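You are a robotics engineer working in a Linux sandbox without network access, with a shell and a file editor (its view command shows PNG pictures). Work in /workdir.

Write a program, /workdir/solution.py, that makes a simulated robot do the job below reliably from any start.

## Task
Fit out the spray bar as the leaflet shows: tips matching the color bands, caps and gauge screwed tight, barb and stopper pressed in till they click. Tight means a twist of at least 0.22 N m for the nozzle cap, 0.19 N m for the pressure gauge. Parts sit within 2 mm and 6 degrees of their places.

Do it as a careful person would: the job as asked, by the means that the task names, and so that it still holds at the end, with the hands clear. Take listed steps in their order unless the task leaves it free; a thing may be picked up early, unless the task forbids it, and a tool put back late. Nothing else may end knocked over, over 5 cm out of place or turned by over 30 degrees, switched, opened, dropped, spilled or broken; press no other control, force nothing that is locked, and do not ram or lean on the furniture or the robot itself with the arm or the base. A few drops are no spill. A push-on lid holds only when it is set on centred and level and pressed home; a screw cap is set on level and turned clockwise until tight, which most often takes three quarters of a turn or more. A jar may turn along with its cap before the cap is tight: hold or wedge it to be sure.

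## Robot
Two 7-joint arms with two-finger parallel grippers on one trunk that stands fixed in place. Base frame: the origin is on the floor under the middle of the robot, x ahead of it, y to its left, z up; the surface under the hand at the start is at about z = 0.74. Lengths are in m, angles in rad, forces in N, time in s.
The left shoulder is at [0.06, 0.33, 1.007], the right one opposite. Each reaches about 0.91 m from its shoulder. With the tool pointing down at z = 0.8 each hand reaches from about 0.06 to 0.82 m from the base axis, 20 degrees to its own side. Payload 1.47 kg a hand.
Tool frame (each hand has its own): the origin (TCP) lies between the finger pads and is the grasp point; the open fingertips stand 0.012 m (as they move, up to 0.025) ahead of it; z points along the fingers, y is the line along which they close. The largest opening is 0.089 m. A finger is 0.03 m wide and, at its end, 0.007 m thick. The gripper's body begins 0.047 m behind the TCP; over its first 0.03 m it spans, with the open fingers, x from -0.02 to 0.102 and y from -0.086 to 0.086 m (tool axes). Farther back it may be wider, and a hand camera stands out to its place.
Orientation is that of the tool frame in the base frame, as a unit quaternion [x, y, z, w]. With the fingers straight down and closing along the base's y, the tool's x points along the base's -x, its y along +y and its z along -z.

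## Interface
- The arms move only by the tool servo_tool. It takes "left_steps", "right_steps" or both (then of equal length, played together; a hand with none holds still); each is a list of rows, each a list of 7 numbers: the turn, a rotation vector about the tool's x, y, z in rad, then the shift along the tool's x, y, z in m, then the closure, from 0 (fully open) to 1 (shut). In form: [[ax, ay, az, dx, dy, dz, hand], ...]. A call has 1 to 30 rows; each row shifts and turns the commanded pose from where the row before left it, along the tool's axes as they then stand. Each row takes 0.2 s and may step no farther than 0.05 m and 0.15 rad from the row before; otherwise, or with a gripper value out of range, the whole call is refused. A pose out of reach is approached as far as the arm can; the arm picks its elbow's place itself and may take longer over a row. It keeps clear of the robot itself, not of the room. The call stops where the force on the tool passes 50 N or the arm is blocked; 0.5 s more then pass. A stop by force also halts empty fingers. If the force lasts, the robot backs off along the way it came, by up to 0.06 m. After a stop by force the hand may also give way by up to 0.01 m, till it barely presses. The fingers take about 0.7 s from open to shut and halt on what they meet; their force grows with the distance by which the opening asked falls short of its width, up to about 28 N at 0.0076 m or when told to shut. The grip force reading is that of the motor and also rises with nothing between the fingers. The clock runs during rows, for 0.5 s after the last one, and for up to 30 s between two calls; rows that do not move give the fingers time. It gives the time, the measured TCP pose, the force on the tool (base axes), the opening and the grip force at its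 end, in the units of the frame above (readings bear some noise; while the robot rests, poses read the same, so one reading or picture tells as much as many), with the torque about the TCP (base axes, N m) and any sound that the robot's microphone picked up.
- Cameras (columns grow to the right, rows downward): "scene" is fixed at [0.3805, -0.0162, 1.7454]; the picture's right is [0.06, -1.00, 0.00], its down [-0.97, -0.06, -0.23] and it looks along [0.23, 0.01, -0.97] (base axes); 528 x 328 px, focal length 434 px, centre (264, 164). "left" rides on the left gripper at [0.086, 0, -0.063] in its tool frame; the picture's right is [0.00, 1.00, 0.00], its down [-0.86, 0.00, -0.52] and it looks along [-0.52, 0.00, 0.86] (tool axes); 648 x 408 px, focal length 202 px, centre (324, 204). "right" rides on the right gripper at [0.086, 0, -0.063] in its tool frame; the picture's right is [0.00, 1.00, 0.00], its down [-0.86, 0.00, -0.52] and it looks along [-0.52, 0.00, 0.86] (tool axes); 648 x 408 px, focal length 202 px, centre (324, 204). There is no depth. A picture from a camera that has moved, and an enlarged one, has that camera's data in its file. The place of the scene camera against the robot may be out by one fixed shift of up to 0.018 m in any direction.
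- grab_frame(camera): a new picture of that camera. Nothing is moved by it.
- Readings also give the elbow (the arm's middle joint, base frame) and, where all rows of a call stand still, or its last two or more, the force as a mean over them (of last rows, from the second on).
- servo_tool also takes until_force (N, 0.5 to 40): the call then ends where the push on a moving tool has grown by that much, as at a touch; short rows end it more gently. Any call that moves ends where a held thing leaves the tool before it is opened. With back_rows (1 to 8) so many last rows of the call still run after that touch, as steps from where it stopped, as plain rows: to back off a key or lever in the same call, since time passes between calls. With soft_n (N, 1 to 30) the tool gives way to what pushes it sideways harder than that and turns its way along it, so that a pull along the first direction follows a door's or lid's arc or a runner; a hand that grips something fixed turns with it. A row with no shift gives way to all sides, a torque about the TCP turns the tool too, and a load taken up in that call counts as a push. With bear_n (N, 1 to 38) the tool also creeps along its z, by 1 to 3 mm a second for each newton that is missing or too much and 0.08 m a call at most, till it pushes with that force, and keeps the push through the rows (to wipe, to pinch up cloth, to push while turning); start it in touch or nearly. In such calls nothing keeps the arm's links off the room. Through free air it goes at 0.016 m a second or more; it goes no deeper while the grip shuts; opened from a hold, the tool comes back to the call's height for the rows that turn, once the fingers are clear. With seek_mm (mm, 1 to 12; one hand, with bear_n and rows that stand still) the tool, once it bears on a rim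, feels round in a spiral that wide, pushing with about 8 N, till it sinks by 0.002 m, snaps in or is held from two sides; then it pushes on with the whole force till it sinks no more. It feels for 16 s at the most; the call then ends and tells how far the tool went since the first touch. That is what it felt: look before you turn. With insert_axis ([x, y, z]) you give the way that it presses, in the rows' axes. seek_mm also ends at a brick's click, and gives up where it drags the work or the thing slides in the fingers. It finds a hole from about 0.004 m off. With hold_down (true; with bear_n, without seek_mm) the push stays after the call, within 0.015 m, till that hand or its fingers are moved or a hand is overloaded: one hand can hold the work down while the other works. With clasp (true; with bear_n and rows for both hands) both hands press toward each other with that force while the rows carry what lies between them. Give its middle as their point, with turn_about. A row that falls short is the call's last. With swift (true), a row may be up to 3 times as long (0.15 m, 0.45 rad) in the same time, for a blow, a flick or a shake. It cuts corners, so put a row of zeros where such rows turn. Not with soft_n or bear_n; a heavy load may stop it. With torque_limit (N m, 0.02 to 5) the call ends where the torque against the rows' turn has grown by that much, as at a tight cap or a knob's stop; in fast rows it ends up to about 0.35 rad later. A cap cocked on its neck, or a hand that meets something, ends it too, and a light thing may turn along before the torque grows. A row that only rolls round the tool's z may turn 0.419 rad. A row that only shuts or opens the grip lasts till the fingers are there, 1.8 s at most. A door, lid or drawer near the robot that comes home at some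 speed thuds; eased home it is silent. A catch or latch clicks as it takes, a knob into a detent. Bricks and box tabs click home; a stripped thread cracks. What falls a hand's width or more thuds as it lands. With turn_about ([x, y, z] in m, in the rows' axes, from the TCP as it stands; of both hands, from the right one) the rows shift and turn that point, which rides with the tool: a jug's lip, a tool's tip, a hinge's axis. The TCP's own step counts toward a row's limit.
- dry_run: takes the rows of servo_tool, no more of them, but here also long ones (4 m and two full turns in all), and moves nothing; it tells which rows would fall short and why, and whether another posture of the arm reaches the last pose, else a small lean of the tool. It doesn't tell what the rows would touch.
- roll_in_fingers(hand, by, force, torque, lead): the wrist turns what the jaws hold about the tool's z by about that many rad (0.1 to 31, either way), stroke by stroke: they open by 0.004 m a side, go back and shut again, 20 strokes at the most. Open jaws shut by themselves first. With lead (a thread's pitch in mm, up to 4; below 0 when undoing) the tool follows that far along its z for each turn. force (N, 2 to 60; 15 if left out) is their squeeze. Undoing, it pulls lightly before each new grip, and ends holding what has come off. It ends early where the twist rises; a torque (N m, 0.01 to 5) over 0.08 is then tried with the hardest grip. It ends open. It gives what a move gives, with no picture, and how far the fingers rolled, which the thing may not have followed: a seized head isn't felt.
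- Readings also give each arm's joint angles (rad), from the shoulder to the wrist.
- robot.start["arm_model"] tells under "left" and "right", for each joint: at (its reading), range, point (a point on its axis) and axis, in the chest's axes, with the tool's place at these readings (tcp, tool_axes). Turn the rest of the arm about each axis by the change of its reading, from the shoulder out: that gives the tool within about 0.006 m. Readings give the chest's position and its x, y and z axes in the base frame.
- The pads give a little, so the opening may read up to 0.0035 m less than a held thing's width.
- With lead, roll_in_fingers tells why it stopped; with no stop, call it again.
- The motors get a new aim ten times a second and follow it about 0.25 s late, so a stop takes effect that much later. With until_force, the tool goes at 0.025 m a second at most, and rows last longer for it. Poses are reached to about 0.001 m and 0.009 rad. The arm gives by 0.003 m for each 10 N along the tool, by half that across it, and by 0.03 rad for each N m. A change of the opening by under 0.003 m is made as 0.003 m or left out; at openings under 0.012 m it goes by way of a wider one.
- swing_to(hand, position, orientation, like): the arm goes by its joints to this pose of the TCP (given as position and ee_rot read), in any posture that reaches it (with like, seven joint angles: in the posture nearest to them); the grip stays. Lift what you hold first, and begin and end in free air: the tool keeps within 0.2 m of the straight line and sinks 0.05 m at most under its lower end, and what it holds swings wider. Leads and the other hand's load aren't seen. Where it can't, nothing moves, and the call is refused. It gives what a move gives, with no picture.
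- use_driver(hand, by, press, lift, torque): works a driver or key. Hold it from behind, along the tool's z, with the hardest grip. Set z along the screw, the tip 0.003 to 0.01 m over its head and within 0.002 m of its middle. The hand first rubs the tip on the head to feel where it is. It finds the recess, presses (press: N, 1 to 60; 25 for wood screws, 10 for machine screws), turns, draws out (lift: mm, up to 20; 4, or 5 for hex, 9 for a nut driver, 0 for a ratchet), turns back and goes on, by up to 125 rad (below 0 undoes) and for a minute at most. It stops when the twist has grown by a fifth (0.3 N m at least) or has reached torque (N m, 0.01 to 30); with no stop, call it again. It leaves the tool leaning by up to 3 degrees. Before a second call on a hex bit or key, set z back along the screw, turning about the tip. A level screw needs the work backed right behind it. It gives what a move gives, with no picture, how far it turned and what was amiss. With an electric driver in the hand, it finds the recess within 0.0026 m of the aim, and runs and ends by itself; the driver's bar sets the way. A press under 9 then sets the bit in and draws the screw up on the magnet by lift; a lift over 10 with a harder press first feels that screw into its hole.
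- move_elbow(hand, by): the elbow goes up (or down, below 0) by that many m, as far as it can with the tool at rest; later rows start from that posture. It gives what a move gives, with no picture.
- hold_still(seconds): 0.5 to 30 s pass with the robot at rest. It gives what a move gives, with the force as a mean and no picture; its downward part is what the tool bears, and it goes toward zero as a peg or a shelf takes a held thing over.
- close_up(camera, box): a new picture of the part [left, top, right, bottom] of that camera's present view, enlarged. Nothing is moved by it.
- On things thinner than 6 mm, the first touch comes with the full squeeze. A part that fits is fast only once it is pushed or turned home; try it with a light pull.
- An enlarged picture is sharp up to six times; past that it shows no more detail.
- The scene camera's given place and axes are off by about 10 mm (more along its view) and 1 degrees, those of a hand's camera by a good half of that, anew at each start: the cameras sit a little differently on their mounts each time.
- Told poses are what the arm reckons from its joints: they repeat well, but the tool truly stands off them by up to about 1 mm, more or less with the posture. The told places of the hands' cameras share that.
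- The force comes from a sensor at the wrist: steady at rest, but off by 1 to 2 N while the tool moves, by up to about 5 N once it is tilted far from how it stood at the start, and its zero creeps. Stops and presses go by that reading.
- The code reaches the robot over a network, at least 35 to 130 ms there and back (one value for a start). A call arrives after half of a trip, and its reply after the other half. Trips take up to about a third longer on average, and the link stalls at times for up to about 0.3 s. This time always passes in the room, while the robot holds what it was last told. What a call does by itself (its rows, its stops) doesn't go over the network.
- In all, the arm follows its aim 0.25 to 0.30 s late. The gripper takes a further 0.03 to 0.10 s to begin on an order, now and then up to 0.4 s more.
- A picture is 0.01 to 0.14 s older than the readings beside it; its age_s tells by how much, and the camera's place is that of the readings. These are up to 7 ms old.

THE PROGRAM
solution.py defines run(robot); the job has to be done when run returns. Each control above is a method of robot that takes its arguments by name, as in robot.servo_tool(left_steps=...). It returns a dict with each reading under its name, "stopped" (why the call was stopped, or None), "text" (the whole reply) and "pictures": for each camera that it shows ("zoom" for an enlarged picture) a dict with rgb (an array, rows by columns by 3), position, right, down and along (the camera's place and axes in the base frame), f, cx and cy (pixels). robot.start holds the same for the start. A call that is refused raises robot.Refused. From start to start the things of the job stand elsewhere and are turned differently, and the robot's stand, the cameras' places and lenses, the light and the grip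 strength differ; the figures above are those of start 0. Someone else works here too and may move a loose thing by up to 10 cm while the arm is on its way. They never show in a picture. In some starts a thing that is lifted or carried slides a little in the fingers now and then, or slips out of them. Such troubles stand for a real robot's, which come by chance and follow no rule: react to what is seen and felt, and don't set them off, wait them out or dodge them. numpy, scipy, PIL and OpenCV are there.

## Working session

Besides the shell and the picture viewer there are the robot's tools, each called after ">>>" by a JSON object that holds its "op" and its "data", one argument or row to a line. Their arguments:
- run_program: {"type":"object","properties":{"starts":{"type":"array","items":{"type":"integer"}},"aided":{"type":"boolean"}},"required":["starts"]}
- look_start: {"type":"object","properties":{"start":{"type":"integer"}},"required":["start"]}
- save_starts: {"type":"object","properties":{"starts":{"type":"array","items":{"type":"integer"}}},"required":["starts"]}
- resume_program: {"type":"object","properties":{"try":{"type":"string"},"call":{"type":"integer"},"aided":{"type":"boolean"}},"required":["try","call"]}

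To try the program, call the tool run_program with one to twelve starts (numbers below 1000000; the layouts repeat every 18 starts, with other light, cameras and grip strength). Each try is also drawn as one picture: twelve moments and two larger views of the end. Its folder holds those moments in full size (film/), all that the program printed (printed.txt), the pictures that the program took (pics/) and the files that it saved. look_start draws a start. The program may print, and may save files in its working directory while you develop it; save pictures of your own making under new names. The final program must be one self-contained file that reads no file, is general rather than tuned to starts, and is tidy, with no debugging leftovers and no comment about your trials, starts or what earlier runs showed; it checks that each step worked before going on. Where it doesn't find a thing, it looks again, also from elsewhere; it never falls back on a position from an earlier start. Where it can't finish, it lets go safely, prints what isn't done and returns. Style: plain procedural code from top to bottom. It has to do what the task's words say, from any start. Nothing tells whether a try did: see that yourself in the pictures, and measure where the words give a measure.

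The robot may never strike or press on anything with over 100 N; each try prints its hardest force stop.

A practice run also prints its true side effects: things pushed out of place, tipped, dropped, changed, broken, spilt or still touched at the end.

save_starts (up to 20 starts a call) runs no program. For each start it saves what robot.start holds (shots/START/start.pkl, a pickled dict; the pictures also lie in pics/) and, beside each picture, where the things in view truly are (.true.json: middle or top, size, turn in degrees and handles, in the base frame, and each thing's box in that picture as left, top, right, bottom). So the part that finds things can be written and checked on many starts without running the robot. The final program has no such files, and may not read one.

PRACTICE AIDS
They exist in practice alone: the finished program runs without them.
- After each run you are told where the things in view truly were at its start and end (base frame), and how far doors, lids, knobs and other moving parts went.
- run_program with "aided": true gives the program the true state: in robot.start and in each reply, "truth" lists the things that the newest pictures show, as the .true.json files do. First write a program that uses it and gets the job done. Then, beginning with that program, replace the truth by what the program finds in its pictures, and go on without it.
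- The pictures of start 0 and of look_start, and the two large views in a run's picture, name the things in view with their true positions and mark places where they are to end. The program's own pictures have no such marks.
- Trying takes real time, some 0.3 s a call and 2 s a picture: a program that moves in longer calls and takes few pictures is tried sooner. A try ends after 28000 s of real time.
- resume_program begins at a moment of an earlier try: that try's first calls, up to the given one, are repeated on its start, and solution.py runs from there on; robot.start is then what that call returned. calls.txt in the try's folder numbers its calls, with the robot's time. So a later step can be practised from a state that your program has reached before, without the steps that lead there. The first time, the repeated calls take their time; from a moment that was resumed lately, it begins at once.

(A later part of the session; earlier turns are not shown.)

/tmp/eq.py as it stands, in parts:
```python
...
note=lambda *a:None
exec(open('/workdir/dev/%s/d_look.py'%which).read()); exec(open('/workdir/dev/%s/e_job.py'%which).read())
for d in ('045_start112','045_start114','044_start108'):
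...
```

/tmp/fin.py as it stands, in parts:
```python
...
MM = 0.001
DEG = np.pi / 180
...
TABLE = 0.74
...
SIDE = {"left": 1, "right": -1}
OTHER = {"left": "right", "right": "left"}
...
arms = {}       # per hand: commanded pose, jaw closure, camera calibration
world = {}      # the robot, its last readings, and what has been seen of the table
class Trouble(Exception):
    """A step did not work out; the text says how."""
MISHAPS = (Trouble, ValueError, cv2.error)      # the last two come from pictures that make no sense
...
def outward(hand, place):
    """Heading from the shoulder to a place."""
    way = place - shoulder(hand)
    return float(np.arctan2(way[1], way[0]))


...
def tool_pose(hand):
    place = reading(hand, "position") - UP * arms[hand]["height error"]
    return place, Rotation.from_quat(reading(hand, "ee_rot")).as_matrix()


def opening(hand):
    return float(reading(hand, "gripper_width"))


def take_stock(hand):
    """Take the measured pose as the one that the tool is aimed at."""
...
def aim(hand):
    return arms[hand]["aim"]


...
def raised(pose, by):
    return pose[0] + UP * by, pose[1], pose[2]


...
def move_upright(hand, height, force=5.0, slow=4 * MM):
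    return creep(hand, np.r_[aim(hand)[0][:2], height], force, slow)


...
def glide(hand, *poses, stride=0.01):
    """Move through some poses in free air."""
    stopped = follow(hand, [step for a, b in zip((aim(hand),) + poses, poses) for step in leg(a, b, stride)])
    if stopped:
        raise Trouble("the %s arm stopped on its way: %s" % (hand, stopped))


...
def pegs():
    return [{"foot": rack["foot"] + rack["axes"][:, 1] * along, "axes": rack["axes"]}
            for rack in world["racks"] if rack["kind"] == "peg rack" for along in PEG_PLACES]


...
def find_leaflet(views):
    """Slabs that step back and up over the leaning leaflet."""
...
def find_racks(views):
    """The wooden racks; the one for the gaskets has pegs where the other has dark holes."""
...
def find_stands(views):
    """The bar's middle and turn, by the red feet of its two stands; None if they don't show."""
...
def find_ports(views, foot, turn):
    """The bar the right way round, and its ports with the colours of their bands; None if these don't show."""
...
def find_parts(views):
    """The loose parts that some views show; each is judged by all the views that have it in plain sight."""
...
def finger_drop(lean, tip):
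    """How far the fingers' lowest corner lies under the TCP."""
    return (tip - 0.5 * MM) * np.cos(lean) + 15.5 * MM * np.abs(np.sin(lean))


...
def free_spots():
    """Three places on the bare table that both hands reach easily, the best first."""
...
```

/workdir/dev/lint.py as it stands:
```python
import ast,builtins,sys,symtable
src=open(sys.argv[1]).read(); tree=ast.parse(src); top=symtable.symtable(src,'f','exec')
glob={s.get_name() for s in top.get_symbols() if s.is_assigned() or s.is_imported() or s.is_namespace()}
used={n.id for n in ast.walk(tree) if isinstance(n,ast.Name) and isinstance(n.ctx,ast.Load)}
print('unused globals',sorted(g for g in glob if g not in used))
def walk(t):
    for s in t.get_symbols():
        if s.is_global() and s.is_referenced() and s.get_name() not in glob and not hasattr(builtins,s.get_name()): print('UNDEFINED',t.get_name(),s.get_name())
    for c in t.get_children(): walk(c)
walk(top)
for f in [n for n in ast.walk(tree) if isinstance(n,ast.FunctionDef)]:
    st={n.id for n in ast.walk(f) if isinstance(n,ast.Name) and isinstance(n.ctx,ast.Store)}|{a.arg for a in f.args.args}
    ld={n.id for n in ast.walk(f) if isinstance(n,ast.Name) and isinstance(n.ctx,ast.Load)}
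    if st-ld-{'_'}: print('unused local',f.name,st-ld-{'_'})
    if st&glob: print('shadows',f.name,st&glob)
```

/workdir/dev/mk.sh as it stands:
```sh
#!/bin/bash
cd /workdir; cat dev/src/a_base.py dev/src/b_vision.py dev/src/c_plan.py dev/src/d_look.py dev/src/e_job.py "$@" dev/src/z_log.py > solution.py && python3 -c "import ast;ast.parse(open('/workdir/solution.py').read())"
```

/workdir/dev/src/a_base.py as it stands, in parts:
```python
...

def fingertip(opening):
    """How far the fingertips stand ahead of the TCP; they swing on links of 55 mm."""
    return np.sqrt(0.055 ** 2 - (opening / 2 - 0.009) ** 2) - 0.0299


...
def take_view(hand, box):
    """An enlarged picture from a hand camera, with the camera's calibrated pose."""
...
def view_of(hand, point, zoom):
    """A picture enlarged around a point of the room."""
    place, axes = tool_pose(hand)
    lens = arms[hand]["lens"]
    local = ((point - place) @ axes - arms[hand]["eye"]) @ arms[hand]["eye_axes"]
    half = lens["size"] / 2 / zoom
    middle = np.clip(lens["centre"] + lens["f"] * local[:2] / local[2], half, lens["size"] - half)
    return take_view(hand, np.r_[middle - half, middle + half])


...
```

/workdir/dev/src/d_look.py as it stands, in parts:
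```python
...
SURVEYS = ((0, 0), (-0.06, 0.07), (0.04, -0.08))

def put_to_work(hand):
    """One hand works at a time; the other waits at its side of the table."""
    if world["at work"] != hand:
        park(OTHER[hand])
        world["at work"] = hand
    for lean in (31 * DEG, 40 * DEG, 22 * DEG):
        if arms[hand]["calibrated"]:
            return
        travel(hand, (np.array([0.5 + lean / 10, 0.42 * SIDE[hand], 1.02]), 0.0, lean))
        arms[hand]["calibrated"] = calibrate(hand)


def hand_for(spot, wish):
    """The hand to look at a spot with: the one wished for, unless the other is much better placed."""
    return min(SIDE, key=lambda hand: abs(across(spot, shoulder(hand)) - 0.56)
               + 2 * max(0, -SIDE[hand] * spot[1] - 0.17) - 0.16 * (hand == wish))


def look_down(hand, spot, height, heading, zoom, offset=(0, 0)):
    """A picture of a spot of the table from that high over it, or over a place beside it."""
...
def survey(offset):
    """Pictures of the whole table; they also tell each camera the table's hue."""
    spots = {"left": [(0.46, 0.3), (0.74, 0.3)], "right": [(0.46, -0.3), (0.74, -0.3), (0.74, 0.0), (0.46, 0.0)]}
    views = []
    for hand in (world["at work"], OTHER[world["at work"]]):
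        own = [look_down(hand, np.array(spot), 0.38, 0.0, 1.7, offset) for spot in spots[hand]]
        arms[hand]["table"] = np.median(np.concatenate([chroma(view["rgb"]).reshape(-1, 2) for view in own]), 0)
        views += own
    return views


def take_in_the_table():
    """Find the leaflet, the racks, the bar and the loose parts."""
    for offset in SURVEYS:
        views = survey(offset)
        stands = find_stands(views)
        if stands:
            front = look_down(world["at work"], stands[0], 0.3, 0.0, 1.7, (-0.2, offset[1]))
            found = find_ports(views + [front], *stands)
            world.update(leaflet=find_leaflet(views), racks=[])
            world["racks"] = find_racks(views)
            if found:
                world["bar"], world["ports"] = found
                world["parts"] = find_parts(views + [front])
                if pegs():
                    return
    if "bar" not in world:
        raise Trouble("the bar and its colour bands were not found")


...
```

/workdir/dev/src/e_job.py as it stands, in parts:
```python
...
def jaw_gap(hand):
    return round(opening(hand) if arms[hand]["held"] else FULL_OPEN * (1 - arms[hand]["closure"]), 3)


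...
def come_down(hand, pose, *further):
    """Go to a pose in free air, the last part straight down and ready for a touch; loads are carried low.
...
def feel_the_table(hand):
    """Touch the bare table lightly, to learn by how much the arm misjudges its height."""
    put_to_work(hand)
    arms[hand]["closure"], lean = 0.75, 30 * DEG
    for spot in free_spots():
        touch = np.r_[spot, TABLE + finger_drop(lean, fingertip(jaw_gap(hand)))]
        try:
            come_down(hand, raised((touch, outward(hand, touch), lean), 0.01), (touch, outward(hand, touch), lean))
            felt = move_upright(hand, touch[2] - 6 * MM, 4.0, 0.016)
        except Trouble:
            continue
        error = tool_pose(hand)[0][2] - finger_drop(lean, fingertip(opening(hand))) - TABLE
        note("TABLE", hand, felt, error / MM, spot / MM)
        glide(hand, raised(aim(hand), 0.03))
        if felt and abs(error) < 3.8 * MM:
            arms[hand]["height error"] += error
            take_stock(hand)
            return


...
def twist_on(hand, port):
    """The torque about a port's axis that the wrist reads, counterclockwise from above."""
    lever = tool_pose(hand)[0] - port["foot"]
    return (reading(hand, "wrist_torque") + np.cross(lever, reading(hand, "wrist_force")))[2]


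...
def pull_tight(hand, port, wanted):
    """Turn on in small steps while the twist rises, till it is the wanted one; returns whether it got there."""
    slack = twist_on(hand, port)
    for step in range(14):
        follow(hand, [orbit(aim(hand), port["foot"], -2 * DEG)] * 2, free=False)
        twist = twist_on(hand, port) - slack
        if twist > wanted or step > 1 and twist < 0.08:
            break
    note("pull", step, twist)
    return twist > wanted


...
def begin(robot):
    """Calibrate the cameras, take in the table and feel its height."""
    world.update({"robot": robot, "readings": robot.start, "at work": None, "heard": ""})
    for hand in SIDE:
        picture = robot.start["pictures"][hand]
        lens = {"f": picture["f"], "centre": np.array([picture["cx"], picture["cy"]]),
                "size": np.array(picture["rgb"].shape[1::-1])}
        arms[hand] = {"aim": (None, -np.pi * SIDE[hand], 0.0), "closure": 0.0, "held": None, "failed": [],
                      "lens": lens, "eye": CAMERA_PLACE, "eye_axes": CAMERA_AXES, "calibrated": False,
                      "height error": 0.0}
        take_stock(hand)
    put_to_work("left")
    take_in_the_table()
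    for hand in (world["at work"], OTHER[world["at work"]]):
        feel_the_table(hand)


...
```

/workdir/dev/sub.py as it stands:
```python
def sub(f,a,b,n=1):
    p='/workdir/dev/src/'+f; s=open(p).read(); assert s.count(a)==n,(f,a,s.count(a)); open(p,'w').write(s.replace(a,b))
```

```bash
cd /workdir; python3 - <<'E'
exec(open('/workdir/dev/sub.py').read())
sub('a_base.py','''def fingertip(opening):''','''def fingertip(gap):''')
sub('a_base.py','''(opening / 2 - 0.009)''','''(gap / 2 - 0.009)''')
sub('a_base.py','''    middle = np.clip(lens["centre"] + lens["f"] * local[:2] / local[2], half, lens["size"] - half)
    return take_view(hand, np.r_[middle - half, middle + half])''','''    pixel = np.clip(lens["centre"] + lens["f"] * local[:2] / local[2], half, lens["size"] - half)
    return take_view(hand, np.r_[pixel - half, pixel + half])''')
sub('e_job.py','''        twist = twist_on(hand, port) - slack
        if twist > wanted or step > 1 and twist < 0.08:
            break
    note("pull", step, twist)
    return twist > wanted''','''        torque = twist_on(hand, port) - slack
        if torque > wanted or step > 1 and torque < 0.08:
            break
    note("pull", step, torque)
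    return torque > wanted''')
E
sed -i "s#^exec(open('/workdir/dev/%s/d_look.py'%which).read()); exec(open('/workdir/dev/%s/e_job.py'%which).read())#_ld=load; exec(open('/workdir/dev/%s/d_look.py'%which).read()); exec(open('/workdir/dev/%s/e_job.py'%which).read()); load=_ld#" /tmp/eq.py
python3 /tmp/eq.py src > /tmp/e1.txt 2>&1 & python3 /tmp/eq.py src_pre > /tmp/e2.txt 2>&1; wait; wc -l /tmp/e1.txt; diff /tmp/e1.txt /tmp/e2.txt && echo SAME; tail -12 /tmp/e1.txt | cut -c1-160
```

```text
160 /tmp/e1.txt
SAME
(np.float64(6.260718002584866), (array([ 0.42464434, -0.08898105,  0.77068354]), np.float64(-0.05926456277451558), np.float64(0.17453292519943295)))
(np.float64(0.8457703472294743), (array([ 0.44459627, -0.09385673,  0.76508624]), np.float64(-0.6981317007977318), np.float64(0.0)))
(array([0.66150147, 0.11383541, 0.96694519]), 0.3, 0.9)
[0.700301 0.090335 0.82    ]
[0.700641 0.014741 0.82    ]
[ 0.700179 -0.060236  0.82    ]
[ 0.700268 -0.135124  0.82    ]
[0.699758 0.09029  0.82    ]
[0.700048 0.014964 0.82    ]
[ 0.700151 -0.05987   0.82    ]
[ 0.700079 -0.135043  0.82    ]
[0.700378 0.090141 0.82    ]
```

```bash
cd /workdir; python3 - <<'E'
exec(open('/workdir/dev/sub.py').read())
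D,J='d_look.py','e_job.py'
sub(D,'''def take_in_the_table():
    """Find the leaflet, the racks, the bar and the loose parts."""
    for offset in SURVEYS:
        views = survey(offset)
        stands = find_stands(views)
        if stands:
            front = look_down(world["at work"], stands[0], 0.3, 0.0, 1.7, (-0.2, offset[1]))
            found = find_ports(views + [front], *stands)
            world.update(leaflet=find_leaflet(views), racks=[])
            world["racks"] = find_racks(views)
            if found:
                world["bar"], world["ports"] = found
                world["parts"] = find_parts(views + [front])
                if pegs():
                    return
    if "bar" not in world:
        raise Trouble("the bar and its colour bands were not found")
''','''def take_in_the_table(offset):
    """Find the bar, the leaflet, the racks and the loose parts."""
    put_to_work("left")
    views = survey(offset)
    stands = find_stands(views)
    if not stands:
        raise Trouble("the bar is not seen")
    front = look_down(world["at work"], stands[0], 0.3, 0.0, 1.7, (-0.2, offset[1]))
    found = find_ports(views + [front], *stands)
    if not found:
        raise Trouble("the colour bands are not seen")
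    world["bar"], world["ports"] = found
    world.update(leaflet=find_leaflet(views), racks=[])
    world["racks"] = find_racks(views)
    world["parts"] = find_parts(views + [front])
    if not pegs():
        raise Trouble("the gaskets' rack is not seen")
''')
sub(J,'''    put_to_work("left")
    take_in_the_table()
    for hand in (world["at work"], OTHER[world["at work"]]):
        feel_the_table(hand)
''','''    for offset in SURVEYS:
        try:
            take_in_the_table(offset)
            break
        except MISHAPS as trouble:
            print("Looking again from elsewhere: %s." % trouble)
    if "parts" not in world:
        raise Trouble("the bar and its parts were not found")
    for hand in both_hands():
        feel_the_table(hand)
''')
sub(J,'''    for hand in (world["at work"], OTHER[world["at work"]]):
        for _ in range(2):''','''    for hand in both_hands():
        for _ in range(2):''')
sub(J,'''                break
            except Trouble:
                take_stock(hand)


def run''','''                break
            except MISHAPS:
                take_stock(hand)


def run''')
sub(D,'''    for hand in (world["at work"], OTHER[world["at work"]]):
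''','''    for hand in both_hands():
''')
sub(D,'''def hand_for(spot, wish):''','''def both_hands():
    """The two hands, the one at work first."""
    return sorted(SIDE, key=lambda hand: hand != world["at work"])


def hand_for(spot, wish):''')
sub(J,'''    put_to_work(hand)
    arms[hand]["closure"], lean = 0.75, 30 * DEG
    for spot in free_spots():
        touch = np.r_[spot, TABLE + finger_drop(lean, fingertip(jaw_gap(hand)))]
        try:
            come_down(hand, raised((touch, outward(hand, touch), lean), 0.01), (touch, outward(hand, touch), lean))
            felt = move_upright(hand, touch[2] - 6 * MM, 4.0, 0.016)
        except Trouble:
            continue
        error = tool_pose(hand)[0][2] - finger_drop(lean, fingertip(opening(hand))) - TABLE
        note("TABLE", hand, felt, error / MM, spot / MM)
        glide(hand, raised(aim(hand), 0.03))
''','''    lean = 30 * DEG
    for spot in free_spots():
        try:
            put_to_work(hand)
            arms[hand]["closure"] = 0.75
            place = np.r_[spot, TABLE + finger_drop(lean, fingertip(jaw_gap(hand)))]
            touch = place, outward(hand, place), lean
            come_down(hand, raised(touch, 0.01), touch)
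            felt = move_upright(hand, place[2] - 6 * MM, 4.0, 0.016)
            error = tool_pose(hand)[0][2] - finger_drop(lean, fingertip(opening(hand))) - TABLE
            note("TABLE", hand, felt, error / MM, spot / MM)
            glide(hand, raised(aim(hand), 0.03))
        except Trouble:
            continue
''')
E
python3 dev/fin.py; python3 dev/lint.py solution.py | grep -v shadows; rm -rf dev/src_046; cp -r dev/src dev/src_046; cp solution.py dev/final_046.py; tail -75 solution.py; grep -n -i "start\b\|trial\|debug\|earlier\|run " solution.py | grep '#\|"""'
```

```text
2140 lines; 0 over 120
unused globals ['_', 'run']


def fit_part(kind, port):
    """Fit one part and check it, trying again after a mishap; returns whether it is fitted."""
    world.update(heard="", askew=0)
    for attempt in range(10):
        try:
            if attempt and recover(kind, port):
                return True
            if not bring(kind, port):
                print("No %s was found within reach." % kind)
                return False
            if kind in SCREWED or confirm(port, kind):
                return True
            raise Trouble("it is not seen in its port")
        except MISHAPS as trouble:
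            print("The %s is not fitted yet: %s." % (kind, trouble))
            port["holds"] = [part for part in port["holds"] if part["kind"] != kind]
    return False


def begin(robot):
    """Calibrate the cameras, take in the table and feel its height."""
    world.update({"robot": robot, "readings": robot.start, "at work": None, "heard": ""})
    for hand in SIDE:
        picture = robot.start["pictures"][hand]
        lens = {"f": picture["f"], "centre": np.array([picture["cx"], picture["cy"]]),
                "size": np.array(picture["rgb"].shape[1::-1])}
        arms[hand] = {"aim": (None, -np.pi * SIDE[hand], 0.0), "closure": 0.0, "held": None, "failed": [],
                      "lens": lens, "eye": CAMERA_PLACE, "eye_axes": CAMERA_AXES, "calibrated": False,
                      "height error": 0.0}
        take_stock(hand)
    for offset in SURVEYS:
        try:
            take_in_the_table(offset)
            break
        except MISHAPS as trouble:
            print("Looking again from elsewhere: %s." % trouble)
    if "parts" not in world:
        raise Trouble("the bar and its parts were not found")
    for hand in both_hands():
        feel_the_table(hand)


def do_the_job():
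    """Fit the parts in the leaflet's order, up to the first that cannot be fitted."""
    for kind, port in steps():
        if is_fitted(kind, port):
            continue
        if not fit_part(kind, port):
            return


def withdraw():
    """Leave both hands empty and clear of the work."""
    for hand in both_hands():
        for _ in range(2):
            try:
                if arms[hand]["held"]:
                    make_safe()
                park(hand)
                break
            except MISHAPS:
                take_stock(hand)


def run(robot):
    try:
        begin(robot)
        do_the_job()
    except MISHAPS as trouble:
        print("Stopped:", trouble)
    withdraw()
    undone = [kind for kind, port in steps() if not is_fitted(kind, port)] if "ports" in world else ["all parts"]
    print("Not fitted: " + ", ".join(undone) if undone else "All parts are fitted.")
```

>>> {"op": "run_program", "data": {
  "starts": [117,118,119,120,121,122,123,124,125,126,127,134]
}}

```text
start 117: the program ran to its end; ended at 1531 s after 1024 calls; force stops 0; side effects: none; picture: runs/046_start117/film.png
truly, at the start (base frame, m): tip strainer middle [0.546, -0.047, 0.753], turned 143.0 degrees; tip gasket middle [0.59, 0.27, 0.757], turned -90.0 degrees; green spray tip middle [0.619, -0.069, 0.75], turned 53.0 degrees; tip strainer middle [0.48, 0.1, 0.753], turned -104.0 degrees; tip gasket middle [0.59, 0.22, 0.757], turned -90.0 degrees; yellow spray tip middle [0.536, 0.361, 0.75], turned -79.0 degrees; tip strainer middle [0.627, -0.206, 0.753], turned 100.0 degrees; tip gasket middle [0.588, 0.157, 0.753], turned -78.0 degrees; blue spray tip middle [0.4, -0.357, 0.75], turned -108.0 degrees; tip strainer middle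 [0.624, 0.356, 0.753], turned -111.0 degrees; tip gasket middle [0.59, 0.12, 0.757], turned -90.0 degrees; red spray tip middle [0.431, -0.307, 0.75], turned 128.0 degrees; nozzle cap middle [0.793, 0.169, 0.749], turned -136.0 degrees; nozzle cap middle [0.418, 0.033, 0.749], turned -7.0 degrees; nozzle cap middle [0.754, -0.299, 0.749], turned -146.0 degrees; nozzle cap middle [0.431, -0.044, 0.749], turned 32.0 degrees
truly, at the end (base frame, m): tip strainer middle [0.7, -0.035, 0.8], turned 96.0 degrees; tip gasket middle [0.701, 0.04, 0.815], turned -110.0 degrees; green spray tip middle [0.7, 0.04, 0.827], turned 72.0 degrees; tip strainer middle [0.7, 0.04, 0.799], turned -127.0 degrees; tip gasket middle [0.7, -0.035, 0.815], turned -160.0 degrees; yellow spray tip middle [0.7, -0.035, 0.827], turned -31.0 degrees; tip strainer middle [0.7, -0.11, 0.8], turned 112.0 degrees; tip gasket middle [0.7, -0.185, 0.815], turned -24.0 degrees; blue spray tip middle [0.7, -0.11, 0.827], turned -79.0 degrees; tip strainer middle [0.7, -0.185, 0.799], turned -147.0 degrees; tip gasket middle [0.7, -0.11, 0.815], turned -134.0 degrees; red spray tip middle [0.7, -0.185, 0.827], turned 147.0 degrees; nozzle cap middle [0.7, 0.04, 0.816], turned -152.0 degrees; nozzle cap middle [0.7, -0.035, 0.816], turned -88.0 degrees; nozzle cap middle [0.7, -0.185, 0.816], turned -119.0 degrees; nozzle cap middle [0.7, -0.11, 0.816], turned 110.0 degrees
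The gasket is not fitted yet: the gasket is not where it was seen.
All parts are fitted.

start 118: the program ran to its end; ended at 1570 s after 1032 calls; force stops 0; side effects: none; picture: runs/046_start118/film.png
truly, at the start (base frame, m): tip strainer middle [0.551, 0.333, 0.753], turned 106.0 degrees; tip gasket middle [0.598, 0.255, 0.748], turned -88.0 degrees; green spray tip middle [0.771, -0.232, 0.75], turned -117.0 degrees; tip strainer middle [0.609, 0.003, 0.753], turned 103.0 degrees; tip gasket middle [0.59, 0.22, 0.757], turned -90.0 degrees; yellow spray tip middle [0.454, 0.009, 0.75], turned -177.0 degrees; tip strainer middle [0.654, 0.266, 0.753], turned 97.0 degrees; tip gasket middle [0.59, 0.17, 0.757], turned -90.0 degrees; blue spray tip middle [0.483, 0.05, 0.75], turned -93.0 degrees; tip strainer middle [0.367, 0.176, 0.753], turned -9.0 degrees; tip gasket middle [0.59, 0.12, 0.757], turned -90.0 degrees; red spray tip middle [0.601, -0.345, 0.75], turned 144.0 degrees; nozzle cap middle [0.653, -0.096, 0.749], turned 166.0 degrees; nozzle cap middle [0.429, -0.312, 0.749], turned -1.0 degrees; nozzle cap middle [0.392, -0.215, 0.749], turned -109.0 degrees; nozzle cap middle [0.604, -0.203, 0.749], turned -68.0 degrees
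truly, at the end (base frame, m): tip strainer middle [0.7, 0.04, 0.8], turned 14.0 degrees; tip gasket middle [0.7, -0.035, 0.815], turned -49.0 degrees; green spray tip middle [0.7, 0.04, 0.827], turned -89.0 degrees; tip strainer middle [0.7, -0.185, 0.8], turned 103.0 degrees; tip gasket middle [0.7, 0.04, 0.815], turned -114.0 degrees; yellow spray tip middle [0.7, -0.035, 0.827], turned -138.0 degrees; tip strainer middle [0.7, -0.035, 0.8], turned 76.0 degrees; tip gasket middle [0.701, -0.11, 0.815], turned -111.0 degrees; blue spray tip middle [0.7, -0.11, 0.827], turned -85.0 degrees; tip strainer middle [0.7, -0.11, 0.8], turned -51.0 degrees; tip gasket middle [0.7, -0.185, 0.815], turned -122.0 degrees; red spray tip middle [0.7, -0.185, 0.827], turned 102.0 degrees; nozzle cap middle [0.7, 0.04, 0.816], turned -166.0 degrees; nozzle cap middle [0.7, -0.185, 0.816], turned -131.0 degrees; nozzle cap middle [0.7, -0.11, 0.816], turned -80.0 degrees; nozzle cap middle [0.7, -0.035, 0.816], turned -98.0 degrees
All parts are fitted.

start 119: the program ran to its end; ended at 1718 s after 1155 calls; force stops 0; side effects: none; picture: runs/046_start119/film.png
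truly, at the start (base frame, m): tip strainer middle [0.795, 0.074, 0.753], turned 107.0 degrees; tip gasket middle [0.59, 0.32, 0.757], turned -90.0 degrees; green spray tip middle [0.64, 0.248, 0.75], turned 41.0 degrees; tip strainer middle [0.367, 0.166, 0.753], turned 13.0 degrees; tip gasket middle [0.586, 0.293, 0.748], turned -82.0 degrees; yellow spray tip middle [0.361, 0.075, 0.75], turned 153.0 degrees; tip strainer middle [0.401, 0.292, 0.753], turned -95.0 degrees; tip gasket middle [0.598, 0.236, 0.748], turned -97.0 degrees; blue spray tip middle [0.495, -0.032, 0.75], turned -100.0 degrees; tip strainer middle [0.646, 0.185, 0.753], turned -36.0 degrees; tip gasket middle [0.59, 0.17, 0.757], turned -90.0 degrees; red spray tip middle [0.621, -0.021, 0.75], turned -172.0 degrees; nozzle cap middle [0.574, -0.115, 0.749], turned 80.0 degrees; nozzle cap middle [0.628, -0.226, 0.749], turned -103.0 degrees; nozzle cap middle [0.616, -0.365, 0.749], turned 129.0 degrees; nozzle cap middle [0.613, -0.285, 0.749], turned -100.0 degrees
truly, at the end (base frame, m): tip strainer middle [0.7, -0.135, 0.8], turned 80.0 degrees; tip gasket middle [0.7, 0.09, 0.815], turned -54.0 degrees; green spray tip middle [0.7, 0.09, 0.827], turned 26.0 degrees; tip strainer middle [0.7, -0.06, 0.8], turned -30.0 degrees; tip gasket middle [0.7, 0.015, 0.815], turned 168.0 degrees; yellow spray tip middle [0.7, 0.015, 0.827], turned 42.0 degrees; tip strainer middle [0.7, 0.09, 0.8], turned -117.0 degrees; tip gasket middle [0.7, -0.06, 0.815], turned -126.0 degrees; blue spray tip middle [0.7, -0.06, 0.827], turned -64.0 degrees; tip strainer middle [0.7, 0.015, 0.799], turned -53.0 degrees; tip gasket middle [0.7, -0.135, 0.815], turned -113.0 degrees; red spray tip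 middle [0.7, -0.135, 0.827], turned 172.0 degrees; nozzle cap middle [0.7, 0.09, 0.816], turned 100.0 degrees; nozzle cap middle [0.7, 0.015, 0.816], turned -86.0 degrees; nozzle cap middle [0.7, -0.135, 0.816], turned 108.0 degrees; nozzle cap middle [0.7, -0.06, 0.816], turned -40.0 degrees
The strainer is not fitted yet: the strainer is not where it was seen.
The stopper is not fitted yet: the right arm does not reach its pose.
The stopper is not fitted yet: the right arm does not reach its pose.
All parts are fitted.

start 120: the program ran to its end; ended at 1839 s after 1216 calls; force stops 0; side effects: none; picture: runs/046_start120/film.png
truly, at the start (base frame, m): tip strainer middle [0.768, 0.416, 0.753], turned -150.0 degrees; tip gasket middle [0.69, 0.32, 0.757], turned -89.0 degrees; green spray tip middle [0.606, 0.069, 0.75], turned -104.0 degrees; tip strainer middle [0.763, 0.288, 0.753], turned -106.0 degrees; tip gasket middle [0.69, 0.27, 0.757], turned -90.0 degrees; yellow spray tip middle [0.779, 0.062, 0.75], turned 36.0 degrees; tip strainer middle [0.672, 0.06, 0.753], turned -120.0 degrees; tip gasket middle [0.69, 0.22, 0.757], turned -90.0 degrees; blue spray tip middle [0.445, -0.189, 0.75], turned 155.0 degrees; tip strainer middle [0.737, 0.369, 0.753], turned -34.0 degrees; tip gasket middle [0.69, 0.17, 0.757], turned -90.0 degrees; red spray tip middle [0.618, -0.067, 0.75], turned 141.0 degrees; nozzle cap middle [0.713, -0.219, 0.749], turned -31.0 degrees; nozzle cap middle [0.446, 0.164, 0.749], turned 85.0 degrees; nozzle cap middle [0.49, -0.069, 0.749], turned -76.0 degrees; nozzle cap middle [0.702, -0.049, 0.749], turned 153.0 degrees
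truly, at the end (base frame, m): tip strainer middle [0.8, 0.09, 0.8], turned -178.0 degrees; green spray tip middle [0.8, 0.09, 0.827], turned -95.0 degrees; tip gasket middle [0.8, 0.015, 0.815], turned -99.0 degrees; yellow spray tip middle [0.8, 0.015, 0.827], turned 4.0 degrees; tip strainer middle [0.8, -0.135, 0.8], turned -136.0 degrees; tip gasket middle [0.801, -0.06, 0.815], turned -112.0 degrees; tip gasket middle [0.8, -0.135, 0.815], turned -120.0 degrees; red spray tip middle [0.8, -0.135, 0.827], turned 117.0 degrees; nozzle cap middle [0.8, -0.135, 0.816], turned -52.0 degrees; nozzle cap middle [0.8, 0.09, 0.816], turned -26.0 degrees; nozzle cap middle [0.8, -0.06, 0.816], turned -17.0 degrees; nozzle cap middle [0.8, 0.015, 0.816], turned 162.0 degrees; hose barb middle [0.8, 0.235, 0.817], turned 113.0 degrees; flush stopper middle [0.8, -0.2, 0.804], turned -156.0 degrees; pressure gauge middle [0.8, 0.165, 0.812], turned -153.0 degrees
The barb is not fitted yet: the left arm stopped on its way: stopped in row 30 (left hand): the held thing left the tool; the commanded pose is now the measured one.
The barb is not fitted yet: the left arm stopped on its way: stopped in row 23 (left hand): the held thing left the tool; the commanded pose is now the measured one.
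All parts are fitted.

start 121: the program ran to its end; ended at 1794 s after 1223 calls; force stops 0; side effects: none; picture: runs/046_start121/film.png
truly, at the start (base frame, m): tip strainer middle [0.51, 0.1, 0.753], turned 54.0 degrees; tip gasket middle [0.689, 0.207, 0.753], turned -86.0 degrees; green spray tip middle [0.524, -0.115, 0.75], turned -122.0 degrees; tip strainer middle [0.63, 0.02, 0.753], turned -141.0 degrees; tip gasket middle [0.69, 0.17, 0.757], turned -90.0 degrees; yellow spray tip middle [0.74, 0.128, 0.75], turned 48.0 degrees; tip strainer middle [0.729, -0.075, 0.753], turned 151.0 degrees; tip gasket middle [0.69, 0.12, 0.757], turned -90.0 degrees; blue spray tip middle [0.562, 0.016, 0.75], turned 85.0 degrees; tip strainer middle [0.556, 0.096, 0.753], turned 13.0 degrees; tip gasket middle [0.69, 0.07, 0.757], turned -90.0 degrees; red spray tip middle [0.419, 0.165, 0.75], turned -114.0 degrees; nozzle cap middle [0.698, -0.012, 0.749], turned -77.0 degrees; nozzle cap middle [0.549, -0.317, 0.749], turned 45.0 degrees; nozzle cap middle [0.639, -0.194, 0.749], turned 168.0 degrees; nozzle cap middle [0.505, -0.199, 0.749], turned 149.0 degrees
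truly, at the end (base frame, m): tip strainer middle [0.8, -0.01, 0.8], turned 31.0 degrees; tip gasket middle [0.8, -0.235, 0.815], turned -158.0 degrees; green spray tip middle [0.8, -0.01, 0.827], turned -104.0 degrees; tip strainer middle [0.8, -0.16, 0.8], turned -158.0 degrees; tip gasket middle [0.801, -0.01, 0.815], turned -101.0 degrees; yellow spray tip middle [0.8, -0.085, 0.827], turned 36.0 degrees; tip gasket middle [0.8, -0.085, 0.815], turned -111.0 degrees; blue spray tip middle [0.8, -0.16, 0.827], turned 64.0 degrees; tip strainer middle [0.8, -0.085, 0.799], turned -11.0 degrees; tip gasket middle [0.8, -0.16, 0.815], turned -111.0 degrees; red spray tip middle [0.8, -0.235, 0.827], turned -92.0 degrees; nozzle cap middle [0.8, -0.01, 0.816], turned -88.0 degrees; nozzle cap middle [0.8, -0.235, 0.816], turned -29.0 degrees; nozzle cap middle [0.8, -0.085, 0.816], turned 176.0 degrees; nozzle cap middle [0.8, -0.16, 0.816], turned -130.0 degrees; hose barb middle [0.8, 0.135, 0.817], turned -45.0 degrees
The red tip is not fitted yet: the red tip is not where it was seen.
The barb is not fitted yet: the left arm stopped on its way: stopped in row 7 (left hand): the held thing left the tool; the commanded pose is now the measured one.
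All parts are fitted.

start 122: the program ran to its end; ended at 1473 s after 992 calls; force stops 0; side effects: none; picture: runs/046_start122/film.png
truly, at the start (base frame, m): tip strainer middle [0.636, 0.093, 0.753], turned -50.0 degrees; tip gasket middle [0.632, 0.337, 0.748], turned -85.0 degrees; green spray tip middle [0.632, -0.152, 0.75], turned 104.0 degrees; tip strainer middle [0.6, 0.037, 0.753], turned 7.0 degrees; tip gasket middle [0.64, 0.27, 0.757], turned -90.0 degrees; yellow spray tip middle [0.476, -0.002, 0.75], turned -14.0 degrees; tip strainer middle [0.711, 0.227, 0.753], turned -160.0 degrees; tip gasket middle [0.64, 0.22, 0.757], turned -90.0 degrees; blue spray tip middle [0.555, -0.355, 0.75], turned -87.0 degrees; tip strainer middle [0.487, 0.143, 0.753], turned -19.0 degrees; tip gasket middle [0.64, 0.17, 0.757], turned -90.0 degrees; red spray tip middle [0.417, -0.118, 0.75], turned -36.0 degrees; nozzle cap middle [0.579, 0.091, 0.749], turned 51.0 degrees; nozzle cap middle [0.716, -0.214, 0.749], turned -31.0 degrees; nozzle cap middle [0.649, -0.298, 0.749], turned -118.0 degrees; nozzle cap middle [0.71, 0.005, 0.749], turned -140.0 degrees
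truly, at the end (base frame, m): tip strainer middle [0.75, -0.06, 0.8], turned -71.0 degrees; green spray tip middle [0.75, 0.09, 0.827], turned 122.0 degrees; tip strainer middle [0.75, -0.135, 0.8], turned 11.0 degrees; tip gasket middle [0.75, 0.09, 0.815], turned -100.0 degrees; yellow spray tip middle [0.75, 0.015, 0.827], turned 36.0 degrees; tip strainer middle [0.75, 0.09, 0.8], turned -177.0 degrees; tip gasket middle [0.751, -0.06, 0.815], turned -105.0 degrees; blue spray tip middle [0.75, -0.06, 0.827], turned -138.0 degrees; tip strainer middle [0.75, 0.015, 0.799], turned -62.0 degrees; tip gasket middle [0.75, -0.135, 0.815], turned -121.0 degrees; red spray tip middle [0.75, -0.135, 0.827], turned 60.0 degrees; nozzle cap middle [0.75, 0.09, 0.816], turned 54.0 degrees; nozzle cap middle [0.75, -0.06, 0.816], turned -26.0 degrees; nozzle cap middle [0.75, -0.135, 0.816], turned -100.0 degrees; nozzle cap middle [0.75, 0.015, 0.816], turned -163.0 degrees; hose barb middle [0.75, 0.235, 0.817], turned -180.0 degrees
All parts are fitted.

start 123: the program ran to its end; ended at 1796 s after 1202 calls; force stops 0; side effects: none; picture: runs/046_start123/film.png
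truly, at the start (base frame, m): tip strainer middle [0.715, 0.205, 0.753], turned -153.0 degrees; tip gasket middle [0.59, 0.12, 0.757], turned -90.0 degrees; green spray tip middle [0.35, -0.053, 0.75], turned 31.0 degrees; tip strainer middle [0.607, -0.201, 0.753], turned 31.0 degrees; tip gasket middle [0.588, 0.053, 0.748], turned -91.0 degrees; yellow spray tip middle [0.513, -0.301, 0.75], turned -15.0 degrees; tip strainer middle [0.463, -0.17, 0.753], turned -76.0 degrees; tip gasket middle [0.59, 0.02, 0.757], turned -90.0 degrees; blue spray tip middle [0.668, -0.396, 0.75], turned 165.0 degrees; tip strainer middle [0.549, -0.074, 0.753], turned -33.0 degrees; tip gasket middle [0.59, -0.03, 0.757], turned -90.0 degrees; red spray tip middle [0.452, -0.025, 0.75], turned 79.0 degrees; nozzle cap middle [0.408, 0.188, 0.749], turned 31.0 degrees; nozzle cap middle [0.618, -0.26, 0.749], turned 56.0 degrees; nozzle cap middle [0.407, -0.347, 0.749], turned 48.0 degrees; nozzle cap middle [0.604, -0.091, 0.749], turned -167.0 degrees
truly, at the end (base frame, m): tip strainer middle [0.7, -0.11, 0.8], turned -177.0 degrees; tip gasket middle [0.7, -0.11, 0.815], turned -110.0 degrees; green spray tip middle [0.7, -0.11, 0.827], turned -111.0 degrees; tip strainer middle [0.7, -0.335, 0.8], turned -17.0 degrees; tip gasket middle [0.701, -0.335, 0.815], turned 178.0 degrees; yellow spray tip middle [0.7, -0.185, 0.827], turned 85.0 degrees; tip strainer middle [0.7, -0.26, 0.799], turned 20.0 degrees; tip gasket middle [0.7, -0.185, 0.815], turned -110.0 degrees; blue spray tip middle [0.7, -0.26, 0.827], turned 164.0 degrees; tip strainer middle [0.7, -0.185, 0.799], turned -34.0 degrees; tip gasket middle [0.7, -0.26, 0.815], turned 179.0 degrees; red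 spray tip middle [0.7, -0.335, 0.827], turned -33.0 degrees; nozzle cap middle [0.7, -0.11, 0.816], turned -9.0 degrees; nozzle cap middle [0.7, -0.26, 0.816], turned 86.0 degrees; nozzle cap middle [0.7, -0.335, 0.816], turned -111.0 degrees; nozzle cap middle [0.7, -0.185, 0.816], turned 178.0 degrees
The gasket is not fitted yet: the gasket sits askew in the fingers.
The stopper is not fitted yet: the right arm stopped on its way: stopped in row 15 (right hand): the held thing left the tool; the commanded pose is now the measured one.
The stopper is not fitted yet: the right arm stopped on its way: stopped in row 13 (right hand): the held thing left the tool; the commanded pose is now the measured one.
All parts are fitted.

start 124: the program ran to its end; ended at 1463 s after 1029 calls; force stops 0; side effects: none; picture: runs/046_start124/film.png
truly, at the start (base frame, m): tip strainer middle [0.525, 0.132, 0.753], turned -14.0 degrees; tip gasket middle [0.64, 0.22, 0.757], turned -90.0 degrees; green spray tip middle [0.623, -0.326, 0.75], turned -102.0 degrees; tip strainer middle [0.685, 0.309, 0.753], turned 158.0 degrees; tip gasket middle [0.64, 0.17, 0.757], turned -90.0 degrees; yellow spray tip middle [0.77, 0.18, 0.75], turned 150.0 degrees; tip strainer middle [0.436, 0.134, 0.753], turned 77.0 degrees; tip gasket middle [0.64, 0.12, 0.757], turned -90.0 degrees; blue spray tip middle [0.676, -0.127, 0.75], turned 174.0 degrees; tip strainer middle [0.715, -0.055, 0.753], turned 5.0 degrees; tip gasket middle [0.64, 0.07, 0.757], turned -90.0 degrees; red spray tip middle [0.697, 0.063, 0.75], turned -134.0 degrees; nozzle cap middle [0.633, -0.04, 0.749], turned -170.0 degrees; nozzle cap middle [0.607, -0.112, 0.749], turned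 -162.0 degrees; nozzle cap middle [0.504, -0.173, 0.749], turned -135.0 degrees; nozzle cap middle [0.57, -0.179, 0.749], turned -67.0 degrees
truly, at the end (base frame, m): tip strainer middle [0.75, -0.16, 0.799], turned -51.0 degrees; tip gasket middle [0.75, -0.01, 0.815], turned -109.0 degrees; green spray tip middle [0.75, -0.01, 0.827], turned -124.0 degrees; tip strainer middle [0.75, -0.01, 0.8], turned 134.0 degrees; tip gasket middle [0.751, -0.085, 0.815], turned -102.0 degrees; yellow spray tip middle [0.75, -0.085, 0.827], turned 78.0 degrees; tip strainer middle [0.75, -0.085, 0.8], turned 40.0 degrees; tip gasket middle [0.75, -0.16, 0.815], turned -122.0 degrees; blue spray tip middle [0.75, -0.16, 0.827], turned 162.0 degrees; tip strainer middle [0.75, -0.235, 0.8], turned -1.0 degrees; tip gasket middle [0.75, -0.235, 0.815], turned -105.0 degrees; red spray tip middle [0.75, -0.235, 0.827], turned -136.0 degrees; nozzle cap middle [0.75, -0.01, 0.816], turned 180.0 degrees; nozzle cap middle [0.75, -0.085, 0.816], turned -163.0 degrees; nozzle cap middle [0.75, -0.16, 0.816], turned -60.0 degrees; nozzle cap middle [0.75, -0.235, 0.816], turned -18.0 degrees
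All parts are fitted.

start 125: the program ran to its end; ended at 1438 s after 966 calls; force stops 0; side effects: none; picture: runs/046_start125/film.png
truly, at the start (base frame, m): tip strainer middle [0.557, -0.009, 0.753], turned -10.0 degrees; tip gasket middle [0.59, 0.32, 0.757], turned -90.0 degrees; green spray tip middle [0.547, -0.054, 0.75], turned 44.0 degrees; tip strainer middle [0.505, -0.052, 0.753], turned 80.0 degrees; tip gasket middle [0.59, 0.27, 0.757], turned -90.0 degrees; yellow spray tip middle [0.57, -0.108, 0.75], turned -5.0 degrees; tip strainer middle [0.524, 0.407, 0.753], turned 84.0 degrees; tip gasket middle [0.59, 0.22, 0.757], turned -90.0 degrees; blue spray tip middle [0.452, 0.082, 0.75], turned 88.0 degrees; tip strainer middle [0.467, 0.378, 0.753], turned -153.0 degrees; tip gasket middle [0.59, 0.17, 0.757], turned -90.0 degrees; red spray tip middle [0.397, -0.014, 0.75], turned -142.0 degrees; nozzle cap middle [0.751, 0.23, 0.749], turned -100.0 degrees; nozzle cap middle [0.671, 0.364, 0.749], turned -16.0 degrees; nozzle cap middle [0.635, 0.08, 0.749], turned -99.0 degrees; nozzle cap middle [0.493, -0.111, 0.749], turned -6.0 degrees
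truly, at the end (base frame, m): tip strainer middle [0.7, -0.06, 0.8], turned -10.0 degrees; tip gasket middle [0.7, 0.09, 0.815], turned -54.0 degrees; green spray tip middle [0.7, 0.09, 0.827], turned 83.0 degrees; tip strainer middle [0.7, -0.135, 0.799], turned 125.0 degrees; tip gasket middle [0.701, 0.015, 0.815], turned -110.0 degrees; yellow spray tip middle [0.7, 0.015, 0.827], turned 44.0 degrees; tip strainer middle [0.7, 0.09, 0.8], turned 141.0 degrees; tip gasket middle [0.7, -0.06, 0.815], turned -123.0 degrees; blue spray tip middle [0.7, -0.06, 0.827], turned 25.0 degrees; tip strainer middle [0.7, 0.015, 0.799], turned 176.0 degrees; tip gasket middle [0.7, -0.135, 0.815], turned -110.0 degrees; red spray tip middle [0.7, -0.135, 0.827], turned -75.0 degrees; nozzle cap middle [0.7, 0.09, 0.816], turned -37.0 degrees; nozzle cap middle [0.7, -0.135, 0.816], turned -112.0 degrees; nozzle cap middle [0.7, -0.06, 0.816], turned 13.0 degrees; hose barb middle [0.7, 0.235, 0.817], turned -140.0 degrees
All parts are fitted.

start 126: the program ran to its end; ended at 2003 s after 1338 calls; force stops 0; side effects: none; picture: runs/046_start126/film.png
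truly, at the start (base frame, m): tip strainer middle [0.646, 0.282, 0.753], turned 162.0 degrees; tip gasket middle [0.59, 0.32, 0.757], turned -90.0 degrees; green spray tip middle [0.619, 0.116, 0.75], turned -31.0 degrees; tip strainer middle [0.475, 0.124, 0.753], turned 178.0 degrees; tip gasket middle [0.59, 0.27, 0.757], turned -90.0 degrees; yellow spray tip middle [0.655, -0.155, 0.75], turned -9.0 degrees; tip strainer middle [0.589, -0.012, 0.753], turned 110.0 degrees; tip gasket middle [0.59, 0.22, 0.757], turned -90.0 degrees; blue spray tip middle [0.609, -0.277, 0.75], turned -86.0 degrees; tip strainer middle [0.393, 0.159, 0.753], turned 21.0 degrees; tip gasket middle [0.59, 0.17, 0.757], turned -90.0 degrees; red spray tip middle [0.551, 0.058, 0.75], turned 166.0 degrees; nozzle cap middle [0.575, -0.066, 0.749], turned -137.0 degrees; nozzle cap middle [0.66, 0.033, 0.749], turned -124.0 degrees; nozzle cap middle [0.74, -0.181, 0.749], turned -105.0 degrees; nozzle cap middle [0.414, -0.31, 0.749], turned 156.0 degrees
truly, at the end (base frame, m): tip strainer middle [0.7, -0.135, 0.8], turned 130.0 degrees; tip gasket middle [0.7, 0.09, 0.815], turned -53.0 degrees; green spray tip middle [0.7, 0.09, 0.827], turned -45.0 degrees; tip strainer middle [0.7, 0.09, 0.8], turned 163.0 degrees; tip gasket middle [0.7, 0.015, 0.815], turned -114.0 degrees; yellow spray tip middle [0.7, 0.015, 0.827], turned 10.0 degrees; tip strainer middle [0.7, 0.015, 0.8], turned 105.0 degrees; tip gasket middle [0.7, -0.06, 0.815], turned -126.0 degrees; blue spray tip middle [0.7, -0.06, 0.827], turned -121.0 degrees; tip strainer middle [0.7, -0.06, 0.8], turned -105.0 degrees; tip gasket middle [0.701, -0.135, 0.815], turned -111.0 degrees; red spray tip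 middle [0.7, -0.135, 0.827], turned 145.0 degrees; nozzle cap middle [0.7, 0.015, 0.816], turned -139.0 degrees; nozzle cap middle [0.7, 0.09, 0.816], turned -95.0 degrees; nozzle cap middle [0.7, -0.135, 0.816], turned -86.0 degrees; nozzle cap middle [0.7, -0.06, 0.816], turned -175.0 degrees
The strainer is not fitted yet: the strainer is not where it was seen.
The strainer is not fitted yet: the strainer is not where it was seen.
All parts are fitted.

start 127: the program ran to its end; ended at 1511 s after 991 calls; force stops 0; side effects: none; picture: runs/046_start127/film.png
truly, at the start (base frame, m): tip strainer middle [0.46, 0.206, 0.753], turned -135.0 degrees; tip gasket middle [0.59, 0.27, 0.757], turned -90.0 degrees; green spray tip middle [0.668, -0.299, 0.75], turned 133.0 degrees; tip strainer middle [0.455, 0.393, 0.753], turned -94.0 degrees; tip gasket middle [0.59, 0.22, 0.757], turned -90.0 degrees; yellow spray tip middle [0.596, -0.002, 0.75], turned -78.0 degrees; tip strainer middle [0.443, 0.025, 0.753], turned -95.0 degrees; tip gasket middle [0.587, 0.145, 0.748], turned -94.0 degrees; blue spray tip middle [0.485, 0.022, 0.75], turned 100.0 degrees; tip strainer middle [0.603, -0.179, 0.753], turned 138.0 degrees; tip gasket middle [0.59, 0.12, 0.757], turned -90.0 degrees; red spray tip middle [0.627, -0.284, 0.75], turned -70.0 degrees; nozzle cap middle [0.735, -0.22, 0.749], turned -162.0 degrees; nozzle cap middle [0.67, 0.281, 0.749], turned 33.0 degrees; nozzle cap middle [0.38, -0.194, 0.749], turned -102.0 degrees; nozzle cap middle [0.47, -0.055, 0.749], turned -165.0 degrees
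truly, at the end (base frame, m): tip strainer middle [0.7, -0.035, 0.8], turned -173.0 degrees; tip gasket middle [0.7, 0.04, 0.815], turned -112.0 degrees; green spray tip middle [0.7, 0.04, 0.827], turned -89.0 degrees; tip strainer middle [0.7, 0.04, 0.8], turned -8.0 degrees; tip gasket middle [0.7, -0.035, 0.815], turned -124.0 degrees; yellow spray tip middle [0.7, -0.035, 0.827], turned -91.0 degrees; tip strainer middle [0.7, -0.11, 0.8], turned -57.0 degrees; tip gasket middle [0.7, -0.11, 0.815], turned -163.0 degrees; blue spray tip middle [0.7, -0.11, 0.827], turned 128.0 degrees; tip strainer middle [0.7, -0.185, 0.8], turned 175.0 degrees; tip gasket middle [0.7, -0.185, 0.815], turned -121.0 degrees; red spray tip middle [0.7, -0.185, 0.827], turned -30.0 degrees; nozzle cap middle [0.7, -0.185, 0.816], turned 25.0 degrees; nozzle cap middle [0.7, 0.04, 0.816], turned 14.0 degrees; nozzle cap middle [0.7, -0.11, 0.816], turned -73.0 degrees; nozzle cap middle [0.7, -0.035, 0.816], turned -149.0 degrees
All parts are fitted.

start 134: the program ran to its end; ended at 1640 s after 1104 calls; force stops 0; side effects: none; picture: runs/046_start134/film.png
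truly, at the start (base frame, m): tip strainer middle [0.47, 0.239, 0.753], turned 96.0 degrees; tip gasket middle [0.64, 0.27, 0.757], turned -90.0 degrees; green spray tip middle [0.472, 0.113, 0.75], turned 144.0 degrees; tip strainer middle [0.665, -0.031, 0.753], turned -53.0 degrees; tip gasket middle [0.64, 0.22, 0.757], turned -90.0 degrees; yellow spray tip middle [0.512, 0.059, 0.75], turned -19.0 degrees; tip strainer middle [0.797, -0.01, 0.753], turned 180.0 degrees; tip gasket middle [0.64, 0.17, 0.757], turned -90.0 degrees; blue spray tip middle [0.621, -0.093, 0.75], turned 109.0 degrees; tip strainer middle [0.705, -0.128, 0.753], turned -31.0 degrees; tip gasket middle [0.64, 0.12, 0.757], turned -90.0 degrees; red spray tip middle [0.385, 0.096, 0.75], turned 26.0 degrees; nozzle cap middle [0.689, 0.04, 0.749], turned -127.0 degrees; nozzle cap middle [0.716, -0.019, 0.749], turned 95.0 degrees; nozzle cap middle [0.644, -0.265, 0.749], turned -51.0 degrees; nozzle cap middle [0.627, 0.028, 0.749], turned -59.0 degrees
truly, at the end (base frame, m): tip strainer middle [0.75, 0.04, 0.8], turned 78.0 degrees; tip gasket middle [0.75, 0.04, 0.815], turned -98.0 degrees; green spray tip middle [0.75, 0.04, 0.827], turned 123.0 degrees; tip strainer middle [0.75, -0.035, 0.8], turned -59.0 degrees; tip gasket middle [0.75, -0.035, 0.815], turned -111.0 degrees; yellow spray tip middle [0.75, -0.035, 0.827], turned -41.0 degrees; tip strainer middle [0.75, -0.185, 0.8], turned 178.0 degrees; tip gasket middle [0.75, -0.11, 0.815], turned -101.0 degrees; blue spray tip middle [0.75, -0.11, 0.827], turned 104.0 degrees; tip strainer middle [0.75, -0.11, 0.8], turned -19.0 degrees; tip gasket middle [0.75, -0.185, 0.815], turned -129.0 degrees; red spray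 tip middle [0.75, -0.185, 0.827], turned 33.0 degrees; nozzle cap middle [0.75, 0.04, 0.816], turned -129.0 degrees; nozzle cap middle [0.75, -0.185, 0.816], turned 105.0 degrees; nozzle cap middle [0.75, -0.11, 0.816], turned -42.0 degrees; nozzle cap middle [0.75, -0.035, 0.816], turned -55.0 degrees
The cap is not fitted yet: the cap is not where it was seen.
The stopper is not fitted yet: the right arm stopped on its way: stopped in row 10 (right hand): the held thing left the tool; the commanded pose is now the measured one.
All parts are fitted.
```

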